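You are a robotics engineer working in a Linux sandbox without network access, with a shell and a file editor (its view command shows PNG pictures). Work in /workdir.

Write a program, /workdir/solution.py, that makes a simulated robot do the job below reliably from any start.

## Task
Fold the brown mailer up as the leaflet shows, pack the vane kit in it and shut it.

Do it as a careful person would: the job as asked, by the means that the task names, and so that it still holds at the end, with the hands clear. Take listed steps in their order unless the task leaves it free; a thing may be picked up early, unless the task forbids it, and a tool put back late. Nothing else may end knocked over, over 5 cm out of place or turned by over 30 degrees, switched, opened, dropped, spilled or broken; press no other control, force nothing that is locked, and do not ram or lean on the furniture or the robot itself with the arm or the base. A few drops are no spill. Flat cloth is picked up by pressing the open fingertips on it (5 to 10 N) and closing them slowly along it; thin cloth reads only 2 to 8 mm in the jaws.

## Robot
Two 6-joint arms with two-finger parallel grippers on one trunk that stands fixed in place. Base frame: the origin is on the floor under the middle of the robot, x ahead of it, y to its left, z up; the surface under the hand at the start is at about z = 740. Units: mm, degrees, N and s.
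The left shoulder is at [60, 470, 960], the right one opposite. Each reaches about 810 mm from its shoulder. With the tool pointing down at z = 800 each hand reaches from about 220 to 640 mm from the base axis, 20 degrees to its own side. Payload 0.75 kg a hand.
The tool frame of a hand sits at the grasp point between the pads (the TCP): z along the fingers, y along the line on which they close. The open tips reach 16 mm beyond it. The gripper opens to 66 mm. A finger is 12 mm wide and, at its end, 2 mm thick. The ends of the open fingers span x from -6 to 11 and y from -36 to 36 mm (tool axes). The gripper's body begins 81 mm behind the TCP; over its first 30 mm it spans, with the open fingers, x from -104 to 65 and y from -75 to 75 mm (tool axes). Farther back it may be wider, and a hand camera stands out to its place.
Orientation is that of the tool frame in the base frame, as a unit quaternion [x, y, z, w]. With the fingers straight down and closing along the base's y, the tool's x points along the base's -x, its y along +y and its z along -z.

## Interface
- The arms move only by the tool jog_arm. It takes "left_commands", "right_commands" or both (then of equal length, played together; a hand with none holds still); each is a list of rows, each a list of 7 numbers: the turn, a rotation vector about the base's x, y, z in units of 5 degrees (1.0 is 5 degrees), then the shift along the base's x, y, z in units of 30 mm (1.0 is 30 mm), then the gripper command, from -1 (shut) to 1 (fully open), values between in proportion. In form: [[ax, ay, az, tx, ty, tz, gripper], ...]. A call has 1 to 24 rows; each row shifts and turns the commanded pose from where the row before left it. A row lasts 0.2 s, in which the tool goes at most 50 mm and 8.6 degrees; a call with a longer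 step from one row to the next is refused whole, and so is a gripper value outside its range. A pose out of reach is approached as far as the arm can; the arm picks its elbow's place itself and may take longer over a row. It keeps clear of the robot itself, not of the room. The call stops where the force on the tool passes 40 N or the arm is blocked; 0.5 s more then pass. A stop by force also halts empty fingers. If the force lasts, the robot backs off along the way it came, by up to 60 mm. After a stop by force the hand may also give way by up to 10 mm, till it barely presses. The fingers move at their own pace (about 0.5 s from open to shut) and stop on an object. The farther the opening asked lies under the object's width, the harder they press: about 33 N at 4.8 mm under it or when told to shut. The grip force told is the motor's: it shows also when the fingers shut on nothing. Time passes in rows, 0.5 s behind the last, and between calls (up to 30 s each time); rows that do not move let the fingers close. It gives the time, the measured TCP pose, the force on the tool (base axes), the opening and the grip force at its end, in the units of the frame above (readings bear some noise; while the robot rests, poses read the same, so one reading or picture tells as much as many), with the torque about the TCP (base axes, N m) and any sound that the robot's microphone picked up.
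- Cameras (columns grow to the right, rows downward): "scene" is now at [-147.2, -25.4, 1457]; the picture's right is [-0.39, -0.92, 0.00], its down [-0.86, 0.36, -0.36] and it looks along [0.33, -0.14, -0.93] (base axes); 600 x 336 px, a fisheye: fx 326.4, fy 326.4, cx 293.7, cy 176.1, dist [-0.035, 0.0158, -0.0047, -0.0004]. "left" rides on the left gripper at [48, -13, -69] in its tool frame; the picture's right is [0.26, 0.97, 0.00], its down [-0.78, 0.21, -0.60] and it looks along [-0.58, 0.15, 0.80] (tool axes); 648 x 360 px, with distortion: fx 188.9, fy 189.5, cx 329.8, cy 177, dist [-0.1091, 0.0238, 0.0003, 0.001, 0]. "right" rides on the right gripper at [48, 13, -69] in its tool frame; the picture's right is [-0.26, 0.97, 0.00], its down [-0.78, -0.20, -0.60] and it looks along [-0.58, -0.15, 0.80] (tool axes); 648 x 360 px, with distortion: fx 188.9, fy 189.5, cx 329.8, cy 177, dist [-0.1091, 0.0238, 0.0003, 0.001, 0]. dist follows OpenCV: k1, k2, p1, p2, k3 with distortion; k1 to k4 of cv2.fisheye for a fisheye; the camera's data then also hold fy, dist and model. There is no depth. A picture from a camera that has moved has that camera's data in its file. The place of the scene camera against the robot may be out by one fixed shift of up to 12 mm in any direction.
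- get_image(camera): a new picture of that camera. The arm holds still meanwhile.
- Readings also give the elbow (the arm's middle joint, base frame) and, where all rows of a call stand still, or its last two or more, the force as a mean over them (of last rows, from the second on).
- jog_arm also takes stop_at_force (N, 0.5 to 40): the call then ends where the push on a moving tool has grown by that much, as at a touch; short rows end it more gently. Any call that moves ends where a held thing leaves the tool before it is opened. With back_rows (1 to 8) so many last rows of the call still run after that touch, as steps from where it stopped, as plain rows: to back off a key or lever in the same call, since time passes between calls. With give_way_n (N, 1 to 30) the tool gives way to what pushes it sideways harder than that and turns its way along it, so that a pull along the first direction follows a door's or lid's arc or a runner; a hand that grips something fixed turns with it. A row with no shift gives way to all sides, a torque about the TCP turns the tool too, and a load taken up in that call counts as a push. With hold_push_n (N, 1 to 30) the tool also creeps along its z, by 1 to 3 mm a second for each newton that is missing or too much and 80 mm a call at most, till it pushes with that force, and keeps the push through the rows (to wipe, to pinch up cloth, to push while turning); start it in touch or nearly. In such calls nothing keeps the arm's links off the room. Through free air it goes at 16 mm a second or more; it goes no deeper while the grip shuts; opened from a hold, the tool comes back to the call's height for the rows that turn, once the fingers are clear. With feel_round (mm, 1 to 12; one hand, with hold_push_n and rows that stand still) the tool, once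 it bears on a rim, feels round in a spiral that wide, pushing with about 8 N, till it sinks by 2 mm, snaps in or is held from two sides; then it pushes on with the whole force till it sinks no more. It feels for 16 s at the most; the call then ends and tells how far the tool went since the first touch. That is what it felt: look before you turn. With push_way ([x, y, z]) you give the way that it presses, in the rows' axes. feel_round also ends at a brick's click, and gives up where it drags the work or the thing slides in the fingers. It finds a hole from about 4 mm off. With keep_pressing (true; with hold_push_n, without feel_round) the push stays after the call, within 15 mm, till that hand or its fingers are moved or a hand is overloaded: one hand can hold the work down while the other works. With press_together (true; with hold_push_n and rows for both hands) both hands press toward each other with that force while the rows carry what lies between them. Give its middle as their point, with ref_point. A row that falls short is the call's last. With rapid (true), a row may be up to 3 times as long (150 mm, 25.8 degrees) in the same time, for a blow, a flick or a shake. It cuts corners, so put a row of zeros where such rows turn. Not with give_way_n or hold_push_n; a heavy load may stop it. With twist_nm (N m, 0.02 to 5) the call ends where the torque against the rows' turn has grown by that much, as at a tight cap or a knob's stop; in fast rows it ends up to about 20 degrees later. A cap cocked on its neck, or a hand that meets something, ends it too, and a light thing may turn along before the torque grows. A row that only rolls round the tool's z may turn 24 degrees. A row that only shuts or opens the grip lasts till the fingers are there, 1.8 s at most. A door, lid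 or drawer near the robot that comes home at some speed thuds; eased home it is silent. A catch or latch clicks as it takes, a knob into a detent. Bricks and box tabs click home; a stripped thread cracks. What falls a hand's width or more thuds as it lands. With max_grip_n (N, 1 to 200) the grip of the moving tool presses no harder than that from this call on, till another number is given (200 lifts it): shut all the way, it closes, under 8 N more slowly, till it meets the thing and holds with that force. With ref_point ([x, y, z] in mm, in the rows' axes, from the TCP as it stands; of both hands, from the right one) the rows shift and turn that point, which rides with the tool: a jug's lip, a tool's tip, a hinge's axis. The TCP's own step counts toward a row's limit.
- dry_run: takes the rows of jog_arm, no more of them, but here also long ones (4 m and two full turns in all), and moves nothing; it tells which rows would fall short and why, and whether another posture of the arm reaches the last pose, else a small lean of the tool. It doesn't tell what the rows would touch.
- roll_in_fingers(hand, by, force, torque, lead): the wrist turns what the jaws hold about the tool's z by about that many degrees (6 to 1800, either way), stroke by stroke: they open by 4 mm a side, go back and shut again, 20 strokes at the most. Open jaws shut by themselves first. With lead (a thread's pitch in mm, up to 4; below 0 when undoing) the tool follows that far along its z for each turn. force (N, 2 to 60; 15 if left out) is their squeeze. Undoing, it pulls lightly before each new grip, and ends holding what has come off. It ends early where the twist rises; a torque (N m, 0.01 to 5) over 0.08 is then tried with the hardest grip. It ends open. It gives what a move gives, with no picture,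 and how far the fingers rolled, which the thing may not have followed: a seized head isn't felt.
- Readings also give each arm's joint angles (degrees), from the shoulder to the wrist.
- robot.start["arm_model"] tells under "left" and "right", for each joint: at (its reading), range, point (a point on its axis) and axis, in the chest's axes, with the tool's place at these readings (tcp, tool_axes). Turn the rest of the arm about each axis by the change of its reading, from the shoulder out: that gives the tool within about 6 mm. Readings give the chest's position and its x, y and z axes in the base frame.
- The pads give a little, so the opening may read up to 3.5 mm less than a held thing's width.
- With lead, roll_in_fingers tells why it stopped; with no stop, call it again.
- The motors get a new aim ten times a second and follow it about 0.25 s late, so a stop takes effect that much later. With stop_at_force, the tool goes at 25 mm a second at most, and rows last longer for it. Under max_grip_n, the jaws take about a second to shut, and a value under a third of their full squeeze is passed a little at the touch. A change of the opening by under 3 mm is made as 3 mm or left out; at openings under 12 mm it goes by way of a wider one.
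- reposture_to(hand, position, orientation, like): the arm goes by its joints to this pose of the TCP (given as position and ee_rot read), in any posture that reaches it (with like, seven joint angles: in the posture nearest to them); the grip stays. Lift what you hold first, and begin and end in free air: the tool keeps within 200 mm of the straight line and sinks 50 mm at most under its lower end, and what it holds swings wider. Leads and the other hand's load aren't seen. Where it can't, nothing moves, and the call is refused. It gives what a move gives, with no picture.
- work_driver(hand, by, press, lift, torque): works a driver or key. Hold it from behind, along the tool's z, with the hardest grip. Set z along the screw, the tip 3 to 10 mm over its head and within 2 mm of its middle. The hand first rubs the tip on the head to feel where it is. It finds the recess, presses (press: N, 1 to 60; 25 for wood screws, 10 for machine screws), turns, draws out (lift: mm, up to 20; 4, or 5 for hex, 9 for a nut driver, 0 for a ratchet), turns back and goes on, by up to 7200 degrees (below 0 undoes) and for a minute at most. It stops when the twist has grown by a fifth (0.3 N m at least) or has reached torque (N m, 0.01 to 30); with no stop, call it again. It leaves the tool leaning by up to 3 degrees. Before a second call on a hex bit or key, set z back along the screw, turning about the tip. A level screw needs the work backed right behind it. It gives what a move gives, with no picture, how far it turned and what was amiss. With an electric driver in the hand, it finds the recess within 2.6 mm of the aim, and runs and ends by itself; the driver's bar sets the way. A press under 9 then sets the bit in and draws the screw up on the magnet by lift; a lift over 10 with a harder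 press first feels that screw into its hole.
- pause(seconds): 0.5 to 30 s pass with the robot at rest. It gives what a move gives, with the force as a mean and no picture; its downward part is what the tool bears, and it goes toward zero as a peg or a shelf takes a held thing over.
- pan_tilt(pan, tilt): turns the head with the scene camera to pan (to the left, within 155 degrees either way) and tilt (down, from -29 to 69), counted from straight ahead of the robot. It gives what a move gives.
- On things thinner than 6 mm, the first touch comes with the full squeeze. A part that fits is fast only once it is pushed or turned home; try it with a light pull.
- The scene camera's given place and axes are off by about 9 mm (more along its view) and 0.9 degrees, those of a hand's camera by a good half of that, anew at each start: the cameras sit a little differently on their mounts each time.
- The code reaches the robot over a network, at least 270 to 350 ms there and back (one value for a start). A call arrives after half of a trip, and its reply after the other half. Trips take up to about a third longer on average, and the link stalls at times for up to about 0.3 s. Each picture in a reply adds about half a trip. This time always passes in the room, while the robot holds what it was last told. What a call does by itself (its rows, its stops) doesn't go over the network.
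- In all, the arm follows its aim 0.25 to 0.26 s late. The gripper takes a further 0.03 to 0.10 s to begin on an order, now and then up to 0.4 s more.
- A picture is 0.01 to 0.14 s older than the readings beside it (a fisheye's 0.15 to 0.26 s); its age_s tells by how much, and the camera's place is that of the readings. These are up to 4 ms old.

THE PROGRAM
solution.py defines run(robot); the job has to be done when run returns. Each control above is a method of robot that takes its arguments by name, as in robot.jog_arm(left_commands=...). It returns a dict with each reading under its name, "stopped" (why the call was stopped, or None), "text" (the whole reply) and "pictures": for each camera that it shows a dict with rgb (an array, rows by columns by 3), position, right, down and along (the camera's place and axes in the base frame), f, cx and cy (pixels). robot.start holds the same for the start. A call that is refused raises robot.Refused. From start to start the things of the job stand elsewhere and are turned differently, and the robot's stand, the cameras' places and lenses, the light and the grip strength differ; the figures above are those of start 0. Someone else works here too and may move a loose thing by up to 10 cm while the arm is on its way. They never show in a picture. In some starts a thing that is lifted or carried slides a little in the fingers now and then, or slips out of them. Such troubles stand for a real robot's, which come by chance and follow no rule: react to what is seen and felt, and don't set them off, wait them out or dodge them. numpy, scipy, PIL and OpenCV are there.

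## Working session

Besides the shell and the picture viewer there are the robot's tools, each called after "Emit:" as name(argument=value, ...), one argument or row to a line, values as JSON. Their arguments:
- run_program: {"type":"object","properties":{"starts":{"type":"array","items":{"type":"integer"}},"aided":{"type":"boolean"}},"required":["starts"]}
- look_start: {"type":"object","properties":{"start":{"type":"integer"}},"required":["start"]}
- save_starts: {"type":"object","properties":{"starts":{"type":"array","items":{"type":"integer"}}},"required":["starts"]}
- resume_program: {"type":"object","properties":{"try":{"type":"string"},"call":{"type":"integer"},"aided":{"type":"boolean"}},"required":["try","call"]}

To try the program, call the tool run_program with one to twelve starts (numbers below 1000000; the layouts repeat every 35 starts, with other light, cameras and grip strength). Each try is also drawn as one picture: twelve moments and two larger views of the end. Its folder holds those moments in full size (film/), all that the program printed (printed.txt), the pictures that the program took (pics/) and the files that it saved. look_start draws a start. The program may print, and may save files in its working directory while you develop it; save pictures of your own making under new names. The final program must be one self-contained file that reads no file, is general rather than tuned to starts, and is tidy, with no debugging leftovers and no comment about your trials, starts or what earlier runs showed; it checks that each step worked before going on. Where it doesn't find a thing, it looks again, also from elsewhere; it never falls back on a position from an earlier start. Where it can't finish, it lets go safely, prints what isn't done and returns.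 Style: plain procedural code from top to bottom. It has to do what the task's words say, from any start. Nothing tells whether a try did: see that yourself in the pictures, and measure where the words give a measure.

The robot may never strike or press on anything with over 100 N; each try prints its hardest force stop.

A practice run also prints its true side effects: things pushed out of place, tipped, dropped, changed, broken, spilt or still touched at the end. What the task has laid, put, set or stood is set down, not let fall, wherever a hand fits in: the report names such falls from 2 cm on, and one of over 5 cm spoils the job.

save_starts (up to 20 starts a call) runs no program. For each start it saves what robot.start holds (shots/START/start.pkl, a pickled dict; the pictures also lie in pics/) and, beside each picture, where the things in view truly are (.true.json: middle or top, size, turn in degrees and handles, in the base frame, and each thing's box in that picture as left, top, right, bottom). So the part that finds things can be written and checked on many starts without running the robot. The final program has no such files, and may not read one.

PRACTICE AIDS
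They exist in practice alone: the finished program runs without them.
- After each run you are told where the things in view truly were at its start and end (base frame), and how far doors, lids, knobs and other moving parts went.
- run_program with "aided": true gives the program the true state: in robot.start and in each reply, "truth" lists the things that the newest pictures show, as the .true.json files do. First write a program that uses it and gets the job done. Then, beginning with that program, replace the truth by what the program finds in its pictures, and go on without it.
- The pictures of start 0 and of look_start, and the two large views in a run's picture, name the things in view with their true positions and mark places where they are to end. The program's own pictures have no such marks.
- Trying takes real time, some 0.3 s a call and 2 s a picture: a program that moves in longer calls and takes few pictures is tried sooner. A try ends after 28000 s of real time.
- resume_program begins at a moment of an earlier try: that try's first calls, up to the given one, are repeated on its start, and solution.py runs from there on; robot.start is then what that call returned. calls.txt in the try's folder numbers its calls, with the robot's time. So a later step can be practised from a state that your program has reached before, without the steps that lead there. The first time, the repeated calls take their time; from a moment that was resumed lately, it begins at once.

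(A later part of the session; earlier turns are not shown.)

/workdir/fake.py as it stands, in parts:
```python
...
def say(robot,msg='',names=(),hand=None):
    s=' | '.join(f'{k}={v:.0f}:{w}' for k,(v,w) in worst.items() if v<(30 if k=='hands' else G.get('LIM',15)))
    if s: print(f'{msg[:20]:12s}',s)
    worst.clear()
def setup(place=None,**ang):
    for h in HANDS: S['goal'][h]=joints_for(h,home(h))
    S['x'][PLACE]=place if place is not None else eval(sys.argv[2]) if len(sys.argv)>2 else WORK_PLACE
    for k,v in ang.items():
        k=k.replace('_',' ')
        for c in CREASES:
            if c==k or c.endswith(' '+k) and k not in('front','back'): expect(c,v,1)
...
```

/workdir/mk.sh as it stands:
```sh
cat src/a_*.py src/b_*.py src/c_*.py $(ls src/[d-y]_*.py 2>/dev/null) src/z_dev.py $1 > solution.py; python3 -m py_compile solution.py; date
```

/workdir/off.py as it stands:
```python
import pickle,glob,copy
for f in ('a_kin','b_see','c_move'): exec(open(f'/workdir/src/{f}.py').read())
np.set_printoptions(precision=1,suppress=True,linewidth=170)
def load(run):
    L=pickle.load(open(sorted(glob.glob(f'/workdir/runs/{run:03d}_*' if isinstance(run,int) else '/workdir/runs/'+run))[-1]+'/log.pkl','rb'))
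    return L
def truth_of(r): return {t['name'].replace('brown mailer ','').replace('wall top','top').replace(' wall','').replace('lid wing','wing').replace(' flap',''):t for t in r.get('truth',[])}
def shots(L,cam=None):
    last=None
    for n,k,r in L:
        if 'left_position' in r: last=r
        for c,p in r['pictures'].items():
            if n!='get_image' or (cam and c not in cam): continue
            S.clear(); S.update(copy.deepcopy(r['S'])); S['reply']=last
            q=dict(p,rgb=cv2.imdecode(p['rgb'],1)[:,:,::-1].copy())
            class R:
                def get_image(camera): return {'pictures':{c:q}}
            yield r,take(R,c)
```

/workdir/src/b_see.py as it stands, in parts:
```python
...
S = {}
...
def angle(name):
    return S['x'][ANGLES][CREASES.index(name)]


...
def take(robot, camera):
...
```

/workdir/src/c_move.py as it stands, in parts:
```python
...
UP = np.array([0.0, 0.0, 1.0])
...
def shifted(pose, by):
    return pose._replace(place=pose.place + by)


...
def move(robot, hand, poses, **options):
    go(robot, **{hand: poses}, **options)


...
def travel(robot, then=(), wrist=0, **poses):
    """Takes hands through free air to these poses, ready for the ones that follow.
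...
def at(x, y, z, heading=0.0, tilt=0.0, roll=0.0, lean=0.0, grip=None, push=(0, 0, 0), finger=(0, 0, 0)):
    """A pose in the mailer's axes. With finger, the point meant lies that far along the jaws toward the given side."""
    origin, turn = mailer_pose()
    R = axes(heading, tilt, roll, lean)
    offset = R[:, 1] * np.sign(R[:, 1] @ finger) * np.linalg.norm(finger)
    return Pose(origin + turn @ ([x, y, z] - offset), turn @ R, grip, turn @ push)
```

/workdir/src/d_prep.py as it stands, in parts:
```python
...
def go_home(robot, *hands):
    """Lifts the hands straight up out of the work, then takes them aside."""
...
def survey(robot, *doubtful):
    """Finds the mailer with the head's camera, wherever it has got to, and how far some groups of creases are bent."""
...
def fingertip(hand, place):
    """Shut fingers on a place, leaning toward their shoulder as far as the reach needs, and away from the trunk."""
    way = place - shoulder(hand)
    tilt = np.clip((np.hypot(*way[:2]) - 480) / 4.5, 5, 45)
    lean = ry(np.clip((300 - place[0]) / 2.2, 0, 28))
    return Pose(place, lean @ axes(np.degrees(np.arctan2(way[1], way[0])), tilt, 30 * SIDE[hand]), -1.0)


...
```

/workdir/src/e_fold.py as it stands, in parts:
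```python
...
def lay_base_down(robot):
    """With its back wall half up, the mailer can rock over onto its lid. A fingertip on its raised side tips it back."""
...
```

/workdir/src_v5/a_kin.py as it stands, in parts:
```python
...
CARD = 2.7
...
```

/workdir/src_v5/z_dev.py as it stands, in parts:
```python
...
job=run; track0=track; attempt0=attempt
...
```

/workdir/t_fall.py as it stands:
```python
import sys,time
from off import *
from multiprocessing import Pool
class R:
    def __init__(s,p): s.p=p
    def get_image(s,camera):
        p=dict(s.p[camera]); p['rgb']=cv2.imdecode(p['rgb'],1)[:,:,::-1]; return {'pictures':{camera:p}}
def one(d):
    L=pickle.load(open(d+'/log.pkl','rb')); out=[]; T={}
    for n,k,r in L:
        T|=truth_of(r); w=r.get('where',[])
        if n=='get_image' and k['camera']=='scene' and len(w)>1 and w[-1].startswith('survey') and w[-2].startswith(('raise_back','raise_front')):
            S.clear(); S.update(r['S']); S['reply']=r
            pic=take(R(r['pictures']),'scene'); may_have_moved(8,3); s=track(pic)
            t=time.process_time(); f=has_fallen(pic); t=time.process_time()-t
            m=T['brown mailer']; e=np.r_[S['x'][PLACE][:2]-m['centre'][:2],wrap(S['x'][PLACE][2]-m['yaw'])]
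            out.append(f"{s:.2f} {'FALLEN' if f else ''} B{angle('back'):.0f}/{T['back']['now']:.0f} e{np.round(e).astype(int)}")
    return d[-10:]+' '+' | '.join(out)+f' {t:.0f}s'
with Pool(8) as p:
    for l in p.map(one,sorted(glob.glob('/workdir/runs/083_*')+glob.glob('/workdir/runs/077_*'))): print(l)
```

```bash
cd /workdir && cat src/g_sides.py src/h_pack.py src/i_lid.py
```

```text
# ---------------------------------------------------------------- the side walls

# outer wall, top and inner wall; the leading fingertip's place along the inner wall and off it; lean, opening, tilt
ROLL = ((15, 6, 5, 35, 15, 45, 0, 8), (32, 10, 9, 34, 7, 45, 0, 18), (52, 14, 12, 32, 3, 45, 0, 30),
        (72, 18, 16, 31, 3, 45, 20, 38), (88, 28, 16, 31, 3, 45, 44, 38), (90, 55, 15, 31, 4, 38, 48, 38),
        (90, 74, 16, 32, 4.5, 30, 50, 38), (90, 88, 32, 34, 4.5, 15, 46, 38), (90, 88, 57, 35, 3, 4, 34, 38))


def side_pose(hand, x, z, lean, opening, tilt):
    """A hand that closes across its side wall, with its leading fingertip at this place."""
    origin, frame = mailer_pose()
    s = -SIDE[hand]
    turn = ry(s * lean)
    place = [s * x, tilt / 3, z] + turn @ [s * opening / 2, 0, 0]
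    return Pose(origin + frame @ place, frame @ turn @ axes(90, tilt), grip_for(opening) if opening > 12 else -1.0)


def roll_way(hand):
    """One finger takes the side up and over the ears while the other comes to lie outside."""
    way = []
    for outer, top, inner, along, off, *rest in ROLL:
        turns = np.radians(np.cumsum([outer, top, inner, -90]))
        x, z = [88.3, CARD / 2] + np.array([np.cos(turns), np.sin(turns)]) @ [53, 6.9, along, off]
        way.append(side_pose(hand, x, z, *rest))
    return way


def heeled(hand, pose, degrees):
    """The pose of a hand that holds the mailer, when that is tipped over the base's edge on this hand's side."""
    origin, frame = mailer_pose()
    pivot = origin + frame @ [-SIDE[hand] * 88.3, 0, 0]
    turn = rotmat(-SIDE[hand] * degrees * frame[:, 1])
    return Pose(pivot + turn @ (pose.place - pivot), turn @ pose.axes, pose.grip)


def raise_side(robot, hand):
    """The holding hand heels the mailer over, so that the other gets its fingers under the flat side and takes it up."""
    holder = OTHER[hand]
    travel(robot, then=roll_way(hand), **{hand: side_pose(hand, 235, 70, 45, 0, 0)})
    settle(robot, hand, 3)
    look(robot, hand)
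    level, way = goal_pose(holder), roll_way(hand)
    go(robot, **{holder: [heeled(holder, level, d) for d in (0, 5, 10)],
                 hand: [side_pose(hand, 235, z, 45, 0, 0) for z in (50, 30, 13)]}, step=10)
    move(robot, hand, [side_pose(hand, 184, 13, 45, 0, 0)], step=10)
    move(robot, hand, way[:1], step=8)
    go(robot, **{holder: [heeled(holder, level, 5), level], hand: way[:2]}, step=8)
    move(robot, hand, way[2:], step=6)


def retake_side(robot, hand):
    """Gets the jaws round a side that has sprung half open. The outer finger stands it up, the other bends it in."""
    rows = ((150, 110, 45, 66), (112, 92, 52, 66), (50, 94, 52, 66), (43, 84, 42, 60), (45, 61, 30, 49), (48, 41, 15, 42))
    way = [side_pose(hand, *row, 38) for row in rows] + roll_way(hand)[-1:]
    travel(robot, then=way, **{hand: way[0]})
    look(robot, hand)
    move(robot, hand, [side_pose(hand, *row, 38) for row in rows[1:]] + roll_way(hand)[-1:], step=7)


def pinch_side(robot, hand):
    """Pinches the inner wall in against the ears, low enough to make its tabs slide over the base.
    The loosened jaws then wipe it down till the tabs stand in their slots."""
    def here(**changes):
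        pose = goal_pose(hand)
        return pose._replace(place=np.r_[pose.place[:2], tip_pose(hand).place[2]], push=0 * UP)._replace(**changes)

    for height in (20, 15, 11):
        move(robot, hand, [side_pose(hand, 65, height, 0, 27, 38)], step=6)
        bear_down(robot, hand, 14)
        move(robot, hand, [side_pose(hand, 80.5, height - 1, 0, 9.5, 38)], step=4, rest=2)
        if width(hand) < 11:
            break
    feel(hand, 5, 25, 'the side wall')
    for grip, push in ((12, 22), (8, 16)):
        if S['clicks'] < 2:
            move(robot, hand, [here()], step=4, rest=2, max_grip_n=grip)
            move(robot, hand, [here(push=-push * UP)], step=4)
    move(robot, hand, [here(push=-4 * UP), here(grip=grip_for(34))], step=5, rest=1, max_grip_n=200)
    move(robot, hand, [shifted(goal_pose(hand), 72 * UP)], step=13)


def roll_side(robot, hand):
    """Rolls a side wall over its ears and pinches its inner wall in against them."""
    names = [f'{hand} {part}' for part in ('outer', 'top', 'inner')]
    survey(robot, names)
    if angle(names[0]) > 78:
        return
    bring_back(robot, OTHER[hand])
    hold(robot, OTHER[hand])
    S['clicks'] = 0
    if angle(names[0]) < 25:
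        raise_side(robot, hand)
    else:
        retake_side(robot, hand)
    for name in names:
        expect(name, 90, 3)
    pinch_side(robot, hand)
    let_go(robot, OTHER[hand])
    survey(robot, names)
    if angle(names[0]) < 78:
        raise Trouble(f'the {hand} side wall has sprung open')


def seat_tabs(robot, hand):
    """Presses on a side wall's top, which levels it and drives both tabs home."""
    s = -SIDE[hand]
    for part, bend in (('outer', 90), ('top', 85), ('inner', 95), ('front ear', 90), ('back ear', 90)):
        expect(f'{hand} {part}', bend, 1)
    for name in ('front', 'back'):
        expect(name, 89.5, 1)
    survey(robot)
    for y, force in ((-4, 24), (-4, 30), (6, 30), (-26, 30)):
        top = at(s * 83.5, y, 57, inward(hand), 4, 0, -16 * s, grip=-1.0)
        travel(robot, then=[top], **{hand: shifted(top, [-25, 0, 50])})
        press(robot, force, **{hand: top})
        wait(robot, 2)
        lift_off(robot, hand, 40, 0)
        if S['clicks'] >= 2:
            return
    raise Trouble(f'the tabs of the {hand} side wall do not click')


# ---------------------------------------------------------------- the kit

def steady(robot, hand, force):
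    """Bears on the outer edge of a side wall's top, which keeps the mailer still and leaves its inside free."""
    def top():
        return at(-SIDE[hand] * x, -5, 61, inward(hand), 62, grip=grip_for(60))

    for x in (86 + S['mishaps'] % 3, 84, 81.5):
        travel(robot, then=[top()], **{hand: shifted(backed(top(), 40), 20 * UP)})
        look(robot, hand)
        move(robot, hand, [shifted(top(), 12 * UP)], step=13)
        settle(robot, hand, 1.2)
        try:
            return press(robot, force, 4.5, **{hand: top()})
        except Trouble:
            lift_off(robot, hand, 15, 15)
    raise Trouble('the hand finds no hold on the side wall')


def kit_pose(kit, height, grip=1.0):
    """The right hand over the kit, closing across its width."""
    return Pose(np.r_[kit[:2], TABLE + height], axes(90 + wrap(kit[2] - 90, 180), 15), grip)


def packing(y, z, grip=None):
    """The right hand over the base, leaning away from the lid."""
    return at(8, y, z, 180, 15, 0, -5, grip=grip)


def is_packed(kit):
    origin, frame = mailer_pose()
    x, y = (kit[:2] - origin[:2]) @ frame[:2, :2]
    return abs(x) < 45 and abs(y) < 32


def pick_kit(robot, kit):
    travel(robot, then=[kit_pose(kit, 10), packing(4, 15)], right=kit_pose(kit, 90))
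    near = find_kit(take(robot, 'right'))
    if near is None and S['mishaps'] > 1:
        near = kit
    if near is None or np.linalg.norm(near[:2] - kit[:2]) > 45:
        raise Trouble('the vane kit is not where it was')
    move(robot, 'right', [kit_pose(near, 45)])
    settle(robot, 'right', 1.5)
    move(robot, 'right', [kit_pose(near, 10)], step=13)
    settle(robot, 'right')
    move(robot, 'right', [kit_pose(near, 10, -1.0)], rest=1, max_grip_n=15)
    feel('right', 42, 53, 'the vane kit')
    S['carrying'] = True
    move(robot, 'right', [kit_pose(near, 28, -1.0)], step=12)


def pack_kit(robot):
    """Takes the kit low over the table to the mailer's side, lifts it in and sets it down on the base."""
    survey(robot)
    bring_back(robot)
    kit = look_for_kit(robot)
    if not is_packed(kit):
        steady(robot, 'left', 13)
        pick_kit(robot, kit)
        over = packing(-25, 88, -1.0)
        beside = shifted(over, mailer_pose()[1] @ [185, 0, 0])
        travel(robot, then=[over, packing(4, 15)], right=shifted(beside, -60 * UP))
        feel('right', 42, 53, 'the vane kit')
        move(robot, 'right', [beside, over, packing(-20, 78), packing(3, 72)], step=20)
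        feel('right', 42, 53, 'the vane kit')
        settle(robot, 'right')
        move(robot, 'right', [packing(3, 14), packing(3, 14)._replace(push=-3 * UP)], step=8)
        move(robot, 'right', [packing(3, 14, grip_for(56))], rest=1, max_grip_n=200)
        S['carrying'] = False
        move(robot, 'right', [packing(3, 40), packing(-3, 62), packing(-25, 85)], step=12)
        lift_off(robot, 'left')
        survey(robot)
        if not is_packed(look_for_kit(robot)):
            raise Trouble('the vane kit is not in the mailer')
    S['done'].add('kit')


# ---------------------------------------------------------------- the lid

def fold_wing(robot, hand):
    """The other hand holds the lid from above meanwhile."""
    holder = OTHER[hand]

    def astride(opening, rise=0):
        return at(SIDE[holder] * (12 - rise / 2), plane, 143 + rise, inward(holder), 20 + rise / 4, grip=grip_for(opening))

    survey(robot)
    bring_back(robot)
    plane = lid_plane(143)
    travel(robot, then=[astride(0)], **{holder: astride(44, 80)})
    look(robot, holder)
    plane = lid_plane(143)
    move(robot, holder, [astride(44, 75), astride(36)], step=15)
    settle(robot, holder)
    move(robot, holder, [astride(0)], rest=2)
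    feel(holder, 1, 5, 'the lid')
    move(robot, holder, [astride(0)._replace(push=-5 * UP)], step=6)
    may_have_moved(3, 1.5)
    expect('lid', angle('lid'), 2)
    if f'{hand} wing' not in S['done']:
        fold_flap(robot, hand, 'wing')
    plane = (tip_pose(holder).place - mailer_pose()[0]) @ mailer_pose()[1][:, 1]
    move(robot, holder, [astride(0), astride(30)], rest=1)
    move(robot, holder, [astride(30, 80)], step=15)
    may_have_moved(3, 2)


def tuck_grip(lid, tuck, opening=0.0, radius=19.0, tilt=17.0):
    """The right hand astride the tuck flap, at this radius from its crease, for given bends of lid and flap."""
    origin, frame = mailer_pose()
    place = [-19, 53, 54.25] + rx(lid) @ [0, 0, 101.6] + rx(lid + tuck) @ [0, 0, radius]
    return Pose(origin + frame @ place, frame @ rx(lid + tuck) @ axes(180, tilt), grip_for(opening))


def bend_tuck(robot):
    """The right hand takes the tuck flap from above and turns it forward while the lid leans back."""
    bends = [(0, 0), (-3, 25), (-10, 50), (-20, 75), (-32, 100), (-42, 116), (-50, 130)]
    travel(robot, then=[tuck_grip(*b) for b in bends], right=tuck_grip(0, 0, 44, 75, 32))
    look(robot, 'right')
    first = angle('lid'), angle('tuck')
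    move(robot, 'right', [tuck_grip(*first, 44, 65, 30), tuck_grip(*first, 36)], step=15)
    settle(robot, 'right')
    move(robot, 'right', [tuck_grip(*first)], rest=2)
    feel('right', 1, 5, 'the tuck flap')
    move(robot, 'right', [tuck_grip(*b) for b in bends if b[1] > first[1] + 10], step=7)
    wait(robot, 8)
    expect('lid', -17, 6)
    expect('tuck', 75, 5)
    feel('right', 1, 5, 'the tuck flap')
    move(robot, 'right', [tuck_grip(*b) for b in ((-35, 108), (-22, 88), (-12, 76))], step=10)
    move(robot, 'right', [tuck_grip(-12, 76, 24)], rest=1)
    move(robot, 'right', [tuck_grip(-12, 76, 24, 62)], step=12)


# the lid's bend; how far from the tuck flap the rear fingertip bears on it; the hand's turn, opening and push
SHUT = ((-8, 20, 0, 66), (20, 20, 0, 66), (42, 21, 0, 66), (48, 27, 0, 64), (48, 35, 0, 51), (49, 38, 3, 42), (52, 38, 8, 35),
        (62, 38, 17, 35, 1), (68, 38, 21, 36, 1), (74, 38, 24, 37, 2), (77, 36, 12, 41, 2), (79, 32, 6, 58, 2), (84, 28, 3, 60, 3))


def over_lid(lid, inset, turn, opening, push=0.0, tilt=17.0):
    """The right hand astride the corner between lid and tuck flap, with its rear fingertip on the lid."""
    origin, frame = mailer_pose()
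    place = [-15, 53, 54.25] + rx(lid) @ [0, CARD / 2, 101.6 - inset] + rx(turn) @ [0, -opening / 2, 1.5]
    return Pose(origin + frame @ place, frame @ rx(turn) @ axes(180, tilt), grip_for(opening), -push * UP)


def lower_lid(robot):
    """One finger brings the lid down while the other keeps the tuck flap bent so far that it goes in behind the front wall."""
    travel(robot, then=[over_lid(*row) for row in SHUT], right=shifted(over_lid(0, 20, 0, 66, tilt=32), 70 * UP))
    look(robot, 'right')
    first = min(angle('lid') - 10, 40)
    move(robot, 'right', [shifted(over_lid(first, 20, 0, 66, tilt=32), 62 * UP), over_lid(first, 20, 0, 66)], step=15)
    way = [over_lid(*row) for row in SHUT if row[0] > first]
    expect('lid', 35, 12)
    move(robot, 'right', way[:-9], step=10)
    settle(robot, 'right')
    for pose in way[-9:-3]:
        move(robot, 'right', [pose], step=6)
    if tip_pose('right').place[2] > goal_pose('right').place[2] + 5:
        move(robot, 'right', way[-5:-10:-1], step=6)
        raise Trouble('the tuck flap does not go in')
    for pose in way[-3:]:
        move(robot, 'right', [pose], step=6)


def is_shut(robot):
    """Looks at the lid and its tuck flap from the side."""
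    go_home(robot)
    view = at(215, 0, 70, 180, 35, grip=1.0)
    travel(robot, then=[view], right=shifted(view, 90 * UP))
    move(robot, 'right', [view])
    pic = take(robot, 'right')
    for _ in range(2):
        for name in ('lid', 'tuck'):
            find_bend(pic, [name])
        may_have_moved(4, 2)
        share = track(pic)
    go_home(robot)
    if share < 0.55:
        raise Trouble('the lid is not to be seen')
    return angle('lid') > 85 and angle('tuck') > 60


def shut_lid(robot):
    survey(robot, ['lid'], ['tuck'])
    bring_back(robot)
    if is_shut(robot):
        return
    if angle('tuck') < 50 and angle('lid') < 20:
        steady(robot, 'left', 18)
        bend_tuck(robot)
        lift_off(robot, 'left', 15, 15)
        may_have_moved(5, 2)
    steady(robot, 'left', 18)
    if angle('lid') > 62 and angle('lid') + angle('tuck') > 158:
        travel(robot, then=[over_lid(*SHUT[-1])], right=shifted(over_lid(*SHUT[-1][:4]), 70 * UP))
    else:
        lower_lid(robot)
    press(robot, 12, right=over_lid(90, 28, 3, 60))
    expect('lid', 89, 3)
    expect('tuck', 88, 4)
    wait(robot, 5)
    lift_off(robot, 'right', 40, 0)
    lift_off(robot, 'left')
    if not is_shut(robot):
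        raise Trouble('the lid has sprung open')
```

```bash
cd /workdir && cat fake.py | head -80; cat f2.py; python3 t_fall.py | tail -30
```

```text
"""python3 fake.py eN.py [x0]: plays main() on a perfect robot, and lists the tightest spots per function."""
import sys,glob
from clear import *
import clear
G=clear.__dict__
for f in sorted(glob.glob('/workdir/src/[d-y]_*.py')): exec(compile(open(f).read(),'SRC','exec'),G)
exec(open(sys.argv[1]).read(),G)
globals().update({k:v for k,v in G.items() if k not in globals()})
worst={}
def place():
    f=sys._getframe(); out=[]
    while f:
        if f.f_code.co_filename=='SRC': out.append(f'{f.f_code.co_name}:{f.f_lineno-f.f_code.co_firstlineno}')
        f=f.f_back
    return ' '.join(out[::-1][-2:])
def note(k,v,what=''):
    if v<worst.get(k,(1e9,))[0]: worst[k]=(v,what+'@'+place())
def inspect(moving):
    C={h:cloud(goal_pose(h),S['grip'][h]) for h in HANDS}
    M=mailer_cloud(dict(zip(CREASES,S['x'][ANGLES])),4.)
    M={n:v for n,v in M.items() if v[:,2].max()>746}
    g=gaps({k:v[::2] for k,v in C['left'].items()},C['right'],40) if np.linalg.norm(goal_pose('left').place-goal_pose('right').place)<350 else []
    if g: note('hands',g[0][0],g[0][1]+'/'+g[0][2])
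    for h in moving:
        q=S['goal'][h]; p,_=forward(h,q)
        note(h[0]+'.joint',min(175-abs(q[3]),175-abs(q[5]),126-q[4],q[4]+105,3*(70-q[1]),2*(q[2]-2)),str(q.round().astype(int)))
        note(h[0]+'.sing',abs(q[4])*1.5)
        for k,v in C[h].items():
            note(h[0]+'.chest',chest(v)+15,k)
            if k not in('tip','finger'): note(h[0]+'.table',v[:,2].min()-742+5,k)
        g=gaps({k:v[::2] for k,v in C[h].items() if k not in('tip','finger')},M,20)
        if g: note(h[0]+'.box',g[0][0]+5,g[0][1]+'/'+g[0][2])
def go(robot,left=None,right=None,step=25.,rest=0,**o):
    paths={h:[goal_pose(h)]+list(p) for h,p in zip(HANDS,(left,right)) if p}
    for i in range(1,max(len(p) for p in paths.values())):
        legs={h:(p[min(i,len(p))-1],p[min(i,len(p)-1)]) for h,p in paths.items()}
        n=1+int(max(max(np.linalg.norm(b.place-a.place)/20,np.linalg.norm(rotvec(b.axes@a.axes.T))/8) for a,b in legs.values()))
        for t in np.arange(1,n+1)/n:
            for h,(a,b) in legs.items():
                want=between(a,b,t); S['goal'][h]=joints_for(h,want,S['goal'][h]); S['push'][h]=b.push
                if np.linalg.norm(goal_pose(h).place-want.place)>1: note(h[0]+'.reach',-1)
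                if b.grip is not None: S['grip'][h]=b.grip if a.grip is None else a.grip+(b.grip-a.grip)*t
            inspect(paths)
    S['reply']=dict(S['reply'])
    for h in paths: S['reply'][h+'_gripper_force']=0; S['reply'][h+'_ft_force']=-S['push'][h]*1.8; S['reply'][h+'_gripper_width']=max(33*(1+S['grip'][h]),G.get('WIDTH',0))
def reposture(robot,hand,q):
    a=S['goal'][hand].copy()
    for t in np.linspace(0,1,12): S['goal'][hand]=a+(q-a)*t; inspect([hand])
    worst.pop(hand[0]+'.sing',None)
def say(robot,msg='',names=(),hand=None):
    s=' | '.join(f'{k}={v:.0f}:{w}' for k,(v,w) in worst.items() if v<(30 if k=='hands' else G.get('LIM',15)))
    if s: print(f'{msg[:20]:12s}',s)
    worst.clear()
def setup(place=None,**ang):
    for h in HANDS: S['goal'][h]=joints_for(h,home(h))
    S['x'][PLACE]=place if place is not None else eval(sys.argv[2]) if len(sys.argv)>2 else WORK_PLACE
    for k,v in ang.items():
        k=k.replace('_',' ')
        for c in CREASES:
            if c==k or c.endswith(' '+k) and k not in('front','back'): expect(c,v,1)
nop=lambda *a,**k: 1.0
class R:
    truth={}; n=0
    def __getattr__(s,n): return lambda **k: S['reply']
G.update(setup=setup,local=nop,look_for_kit=lambda r:np.array([476,-335,-155.]),find_kit=lambda *a:np.array([476,-335,-155.]),find_mount=nop,go=go,reposture=reposture,say=say,take=nop,track=nop,find_bend=nop,feel=nop,bear_down=nop,settle=nop,joints=lambda h:S['goal'][h],print=lambda *a:0,show=print)
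G['main'](R()); say(None,'end')
WIDTH=2.5
def main(robot):
    global survey, square_up, is_packed, look, width, is_shut
    def survey(robot,*a): go_home(robot)
    square_up=lambda r:0
    w0=width; width=lambda h:61
    setup(FIRST_PLACE); calibrate(robot); say(robot,'cal')
    break_front(robot); say(robot,'break'); width=w0
    raise_front(robot); say(robot,'front')
    raise_back(robot); say(robot,'back')
    for h,n,x in (('left','front',60),('right','back',76)):
        grasp_wall(robot,h,n,x); move(robot,h,overbending(h,n,34,x)); say(robot,'r34 '+n); expect(n,88,1); move(robot,h,overbending(h,n,34,x)[::-1]); lift_off(robot,h); go_home(robot)
    for h in HANDS[::-1]: fold_ears(robot,h); say(robot,'ears '+h)
    for h in HANDS:
        width=lambda h:20
        roll_side(robot,h); say(robot,'side '+h); width=w0
        for n in ('outer','top','inner'): expect(h+' '+n,55,1)
        roll_side(robot,h); say(robot,'retake')
        try: seat_tabs(robot,h)
        except Trouble: say(robot,'tabs '+h)
    r=[True,False]; is_packed=lambda k:r.pop()
    pack_kit(robot); say(robot,'kit')
    for h in HANDS[::-1]: fold_wing(robot,h); say(robot,'wing '+h)
    shut_lid(robot); say(robot,'lid')
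77_start58 0.96  B0/-0 e[-3  4  0] | 0.88  B36/34 e[-3  3  0] | 0.89  B85/84 e[-2  3  0] 2s
77_start59 0.96  B-0/-0 e[ 0 -2  0] | 0.96  B-0/-0 e[ 0 -2  0] | 0.92  B36/35 e[ 1 -2  0] | 0.93  B85/85 e[ 0 -2  0] 2s
77_start60 0.96  B-0/-0 e[ 2  4 -1] | 0.92  B37/37 e[ 1  5 -1] | 0.92  B86/86 e[2 5 0] 2s
77_start61 0.96  B0/-0 e[ 8 -1  0] | 0.97  B37/38 e[ 8 -1  1] | 0.97  B86/86 e[8 0 0] 2s
77_start62 0.96  B-0/-0 e[2 3 0] | 0.89  B38/36 e[2 4 0] | 0.93  B86/85 e[2 4 0] 2s
77_start63 0.96  B-0/-0 e[ 4 -1  1] | 0.89  B35/35 e[ 4 -1  0] | 0.87  B85/84 e[ 5 -1  0] 2s
77_start64 0.96  B0/-0 e[4 3 0] | 0.89  B35/35 e[5 4 0] | 0.97  B85/84 e[4 3 0] 2s
77_start65 0.96  B-0/-0 e[-1  2 -1] | 0.92  B34/35 e[-1  3  0] | 0.92  B86/86 e[-2  2  0] 2s
77_start66 0.96  B-0/-0 e[4 1 0] | 0.97  B36/36 e[4 2 1] | 0.97  B86/86 e[5 2 1] 2s
77_start67 0.96  B0/-0 e[ 0 -1  0] | 0.90  B35/33 e[1 0 0] | 0.97  B86/85 e[2 0 0] 2s
77_start68 0.96  B-0/0 e[0 0 1] | 0.90  B42/38 e[2 1 1] | 0.97  B88/88 e[1 0 1] 2s
77_start69 0.96  B-0/-0 e[6 2 0] | 0.91  B38/36 e[6 1 1] | 0.97  B86/85 e[6 1 0] 2s
83_start38 0.96  B-0/-0 e[2 2 0] | 0.88  B35/34 e[0 2 0] | 0.95  B86/86 e[0 2 0] 2s
83_start58 0.96  B0/0 e[-4  4  0] | 0.89  B38/34 e[-2  4  0] | 0.90  B85/85 e[-3  4 -1] 2s
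83_start59 0.96  B-0/-0 e[ 0 -1  0] | 0.93  B36/36 e[ 0 -1  0] | 0.93  B85/85 e[ 0 -2  0] 2s
83_start62 0.96  B-0/-0 e[1 3 0] 2s
83_start73 0.96  B-0/0 e[1 0 0] | 0.89  B38/36 e[ 1  0 -1] | 0.40 FALLEN B38/38 e[-11   4   0] 2s
```

```bash
cd /workdir && python3 sm.py 83_73 2>&1 | head -70; ls runs/083_73*/ runs/083_73*/pics | head -80
```

```text
== 083_start73
0 get_ready ->  M345,-3,-143 s0.08
117 raise_front -> F89 B36 lfe-13 rfe-13 M380,-5,-90 
186 raise_back [200 the back wall is not in the jaws] ->  M347,-21,-113/38 
209 raise_back ->  M347,-21,-113/38 s0.43
210 fold_ears right [213 the mailer is not where it was] ->  M347,-21,-112/37 s0.03
220 fold_ears right [223 the mailer is not where it was] ->  M346,-21,-112/37 s0.04
230 fold_ears right [233 the mailer is not where it was] ->  M346,-21,-112/37 s0.03
240 end 497.6ls: cannot access 'runs/083_73*/': No such file or directory
ls: cannot access 'runs/083_73*/pics': No such file or directory
```

```bash
cd /workdir && cat > t_tip.py <<'E'
def force_tip(robot):
    survey(robot,['back'])
    arc=[fingertip('right', at(45, 52.5+75*np.cos(a), CARD+2+75*np.sin(a)).place) for a in np.radians(np.linspace(angle('back')+12,0,6))]
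    travel(robot,then=arc,right=shifted(arc[0],80*UP))
    move(robot,'right',arc+[shifted(arc[-1],30*UP)],step=8)
    go_home(robot)
    take(robot,'scene')
    say(robot,'forced',['back','front'])
def main(robot):
    global raise_back, lay_base_down
    real,lay=raise_back,lay_base_down
    def raise_back(robot):
        if 'tipped' not in S['done']:
            S['done'].add('tipped'); force_tip(robot)
            lay(robot); go_home(robot); take(robot,'scene'); say(robot,'laid',['back','front'])
        real(robot)
    job(robot)
E
cat > f7.py <<'E'
WIDTH=2.5
def main(robot):
    global track, has_fallen
    track=lambda p:0.3; has_fallen=lambda p:True
    for place in ([378,0,-90],[358,-25,-113],[340,-10,-113],[400,30,-70],[390,-30,-100],[352,0,-145]):
        setup(place,front=89,back=36)
        lay_base_down(robot); go_home(robot); say(robot,str(place))
    setup([378,0,-90],front=89,back=36)
    arc=[fingertip('right', at(45, 52.5+75*np.cos(a), CARD+2+75*np.sin(a)).place) for a in np.radians(np.linspace(angle('back')+12,0,6))]
    travel(robot,then=arc,right=shifted(arc[0],80*UP))
    move(robot,'right',arc+[shifted(arc[-1],30*UP)],step=8); say(robot,'force')
E
python3 fake.py f7.py
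```

```text
(no output)
```

```bash
cd /workdir && cp -r src src_v6 && sh mk.sh t_tip.py
```

```text
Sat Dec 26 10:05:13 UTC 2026
```

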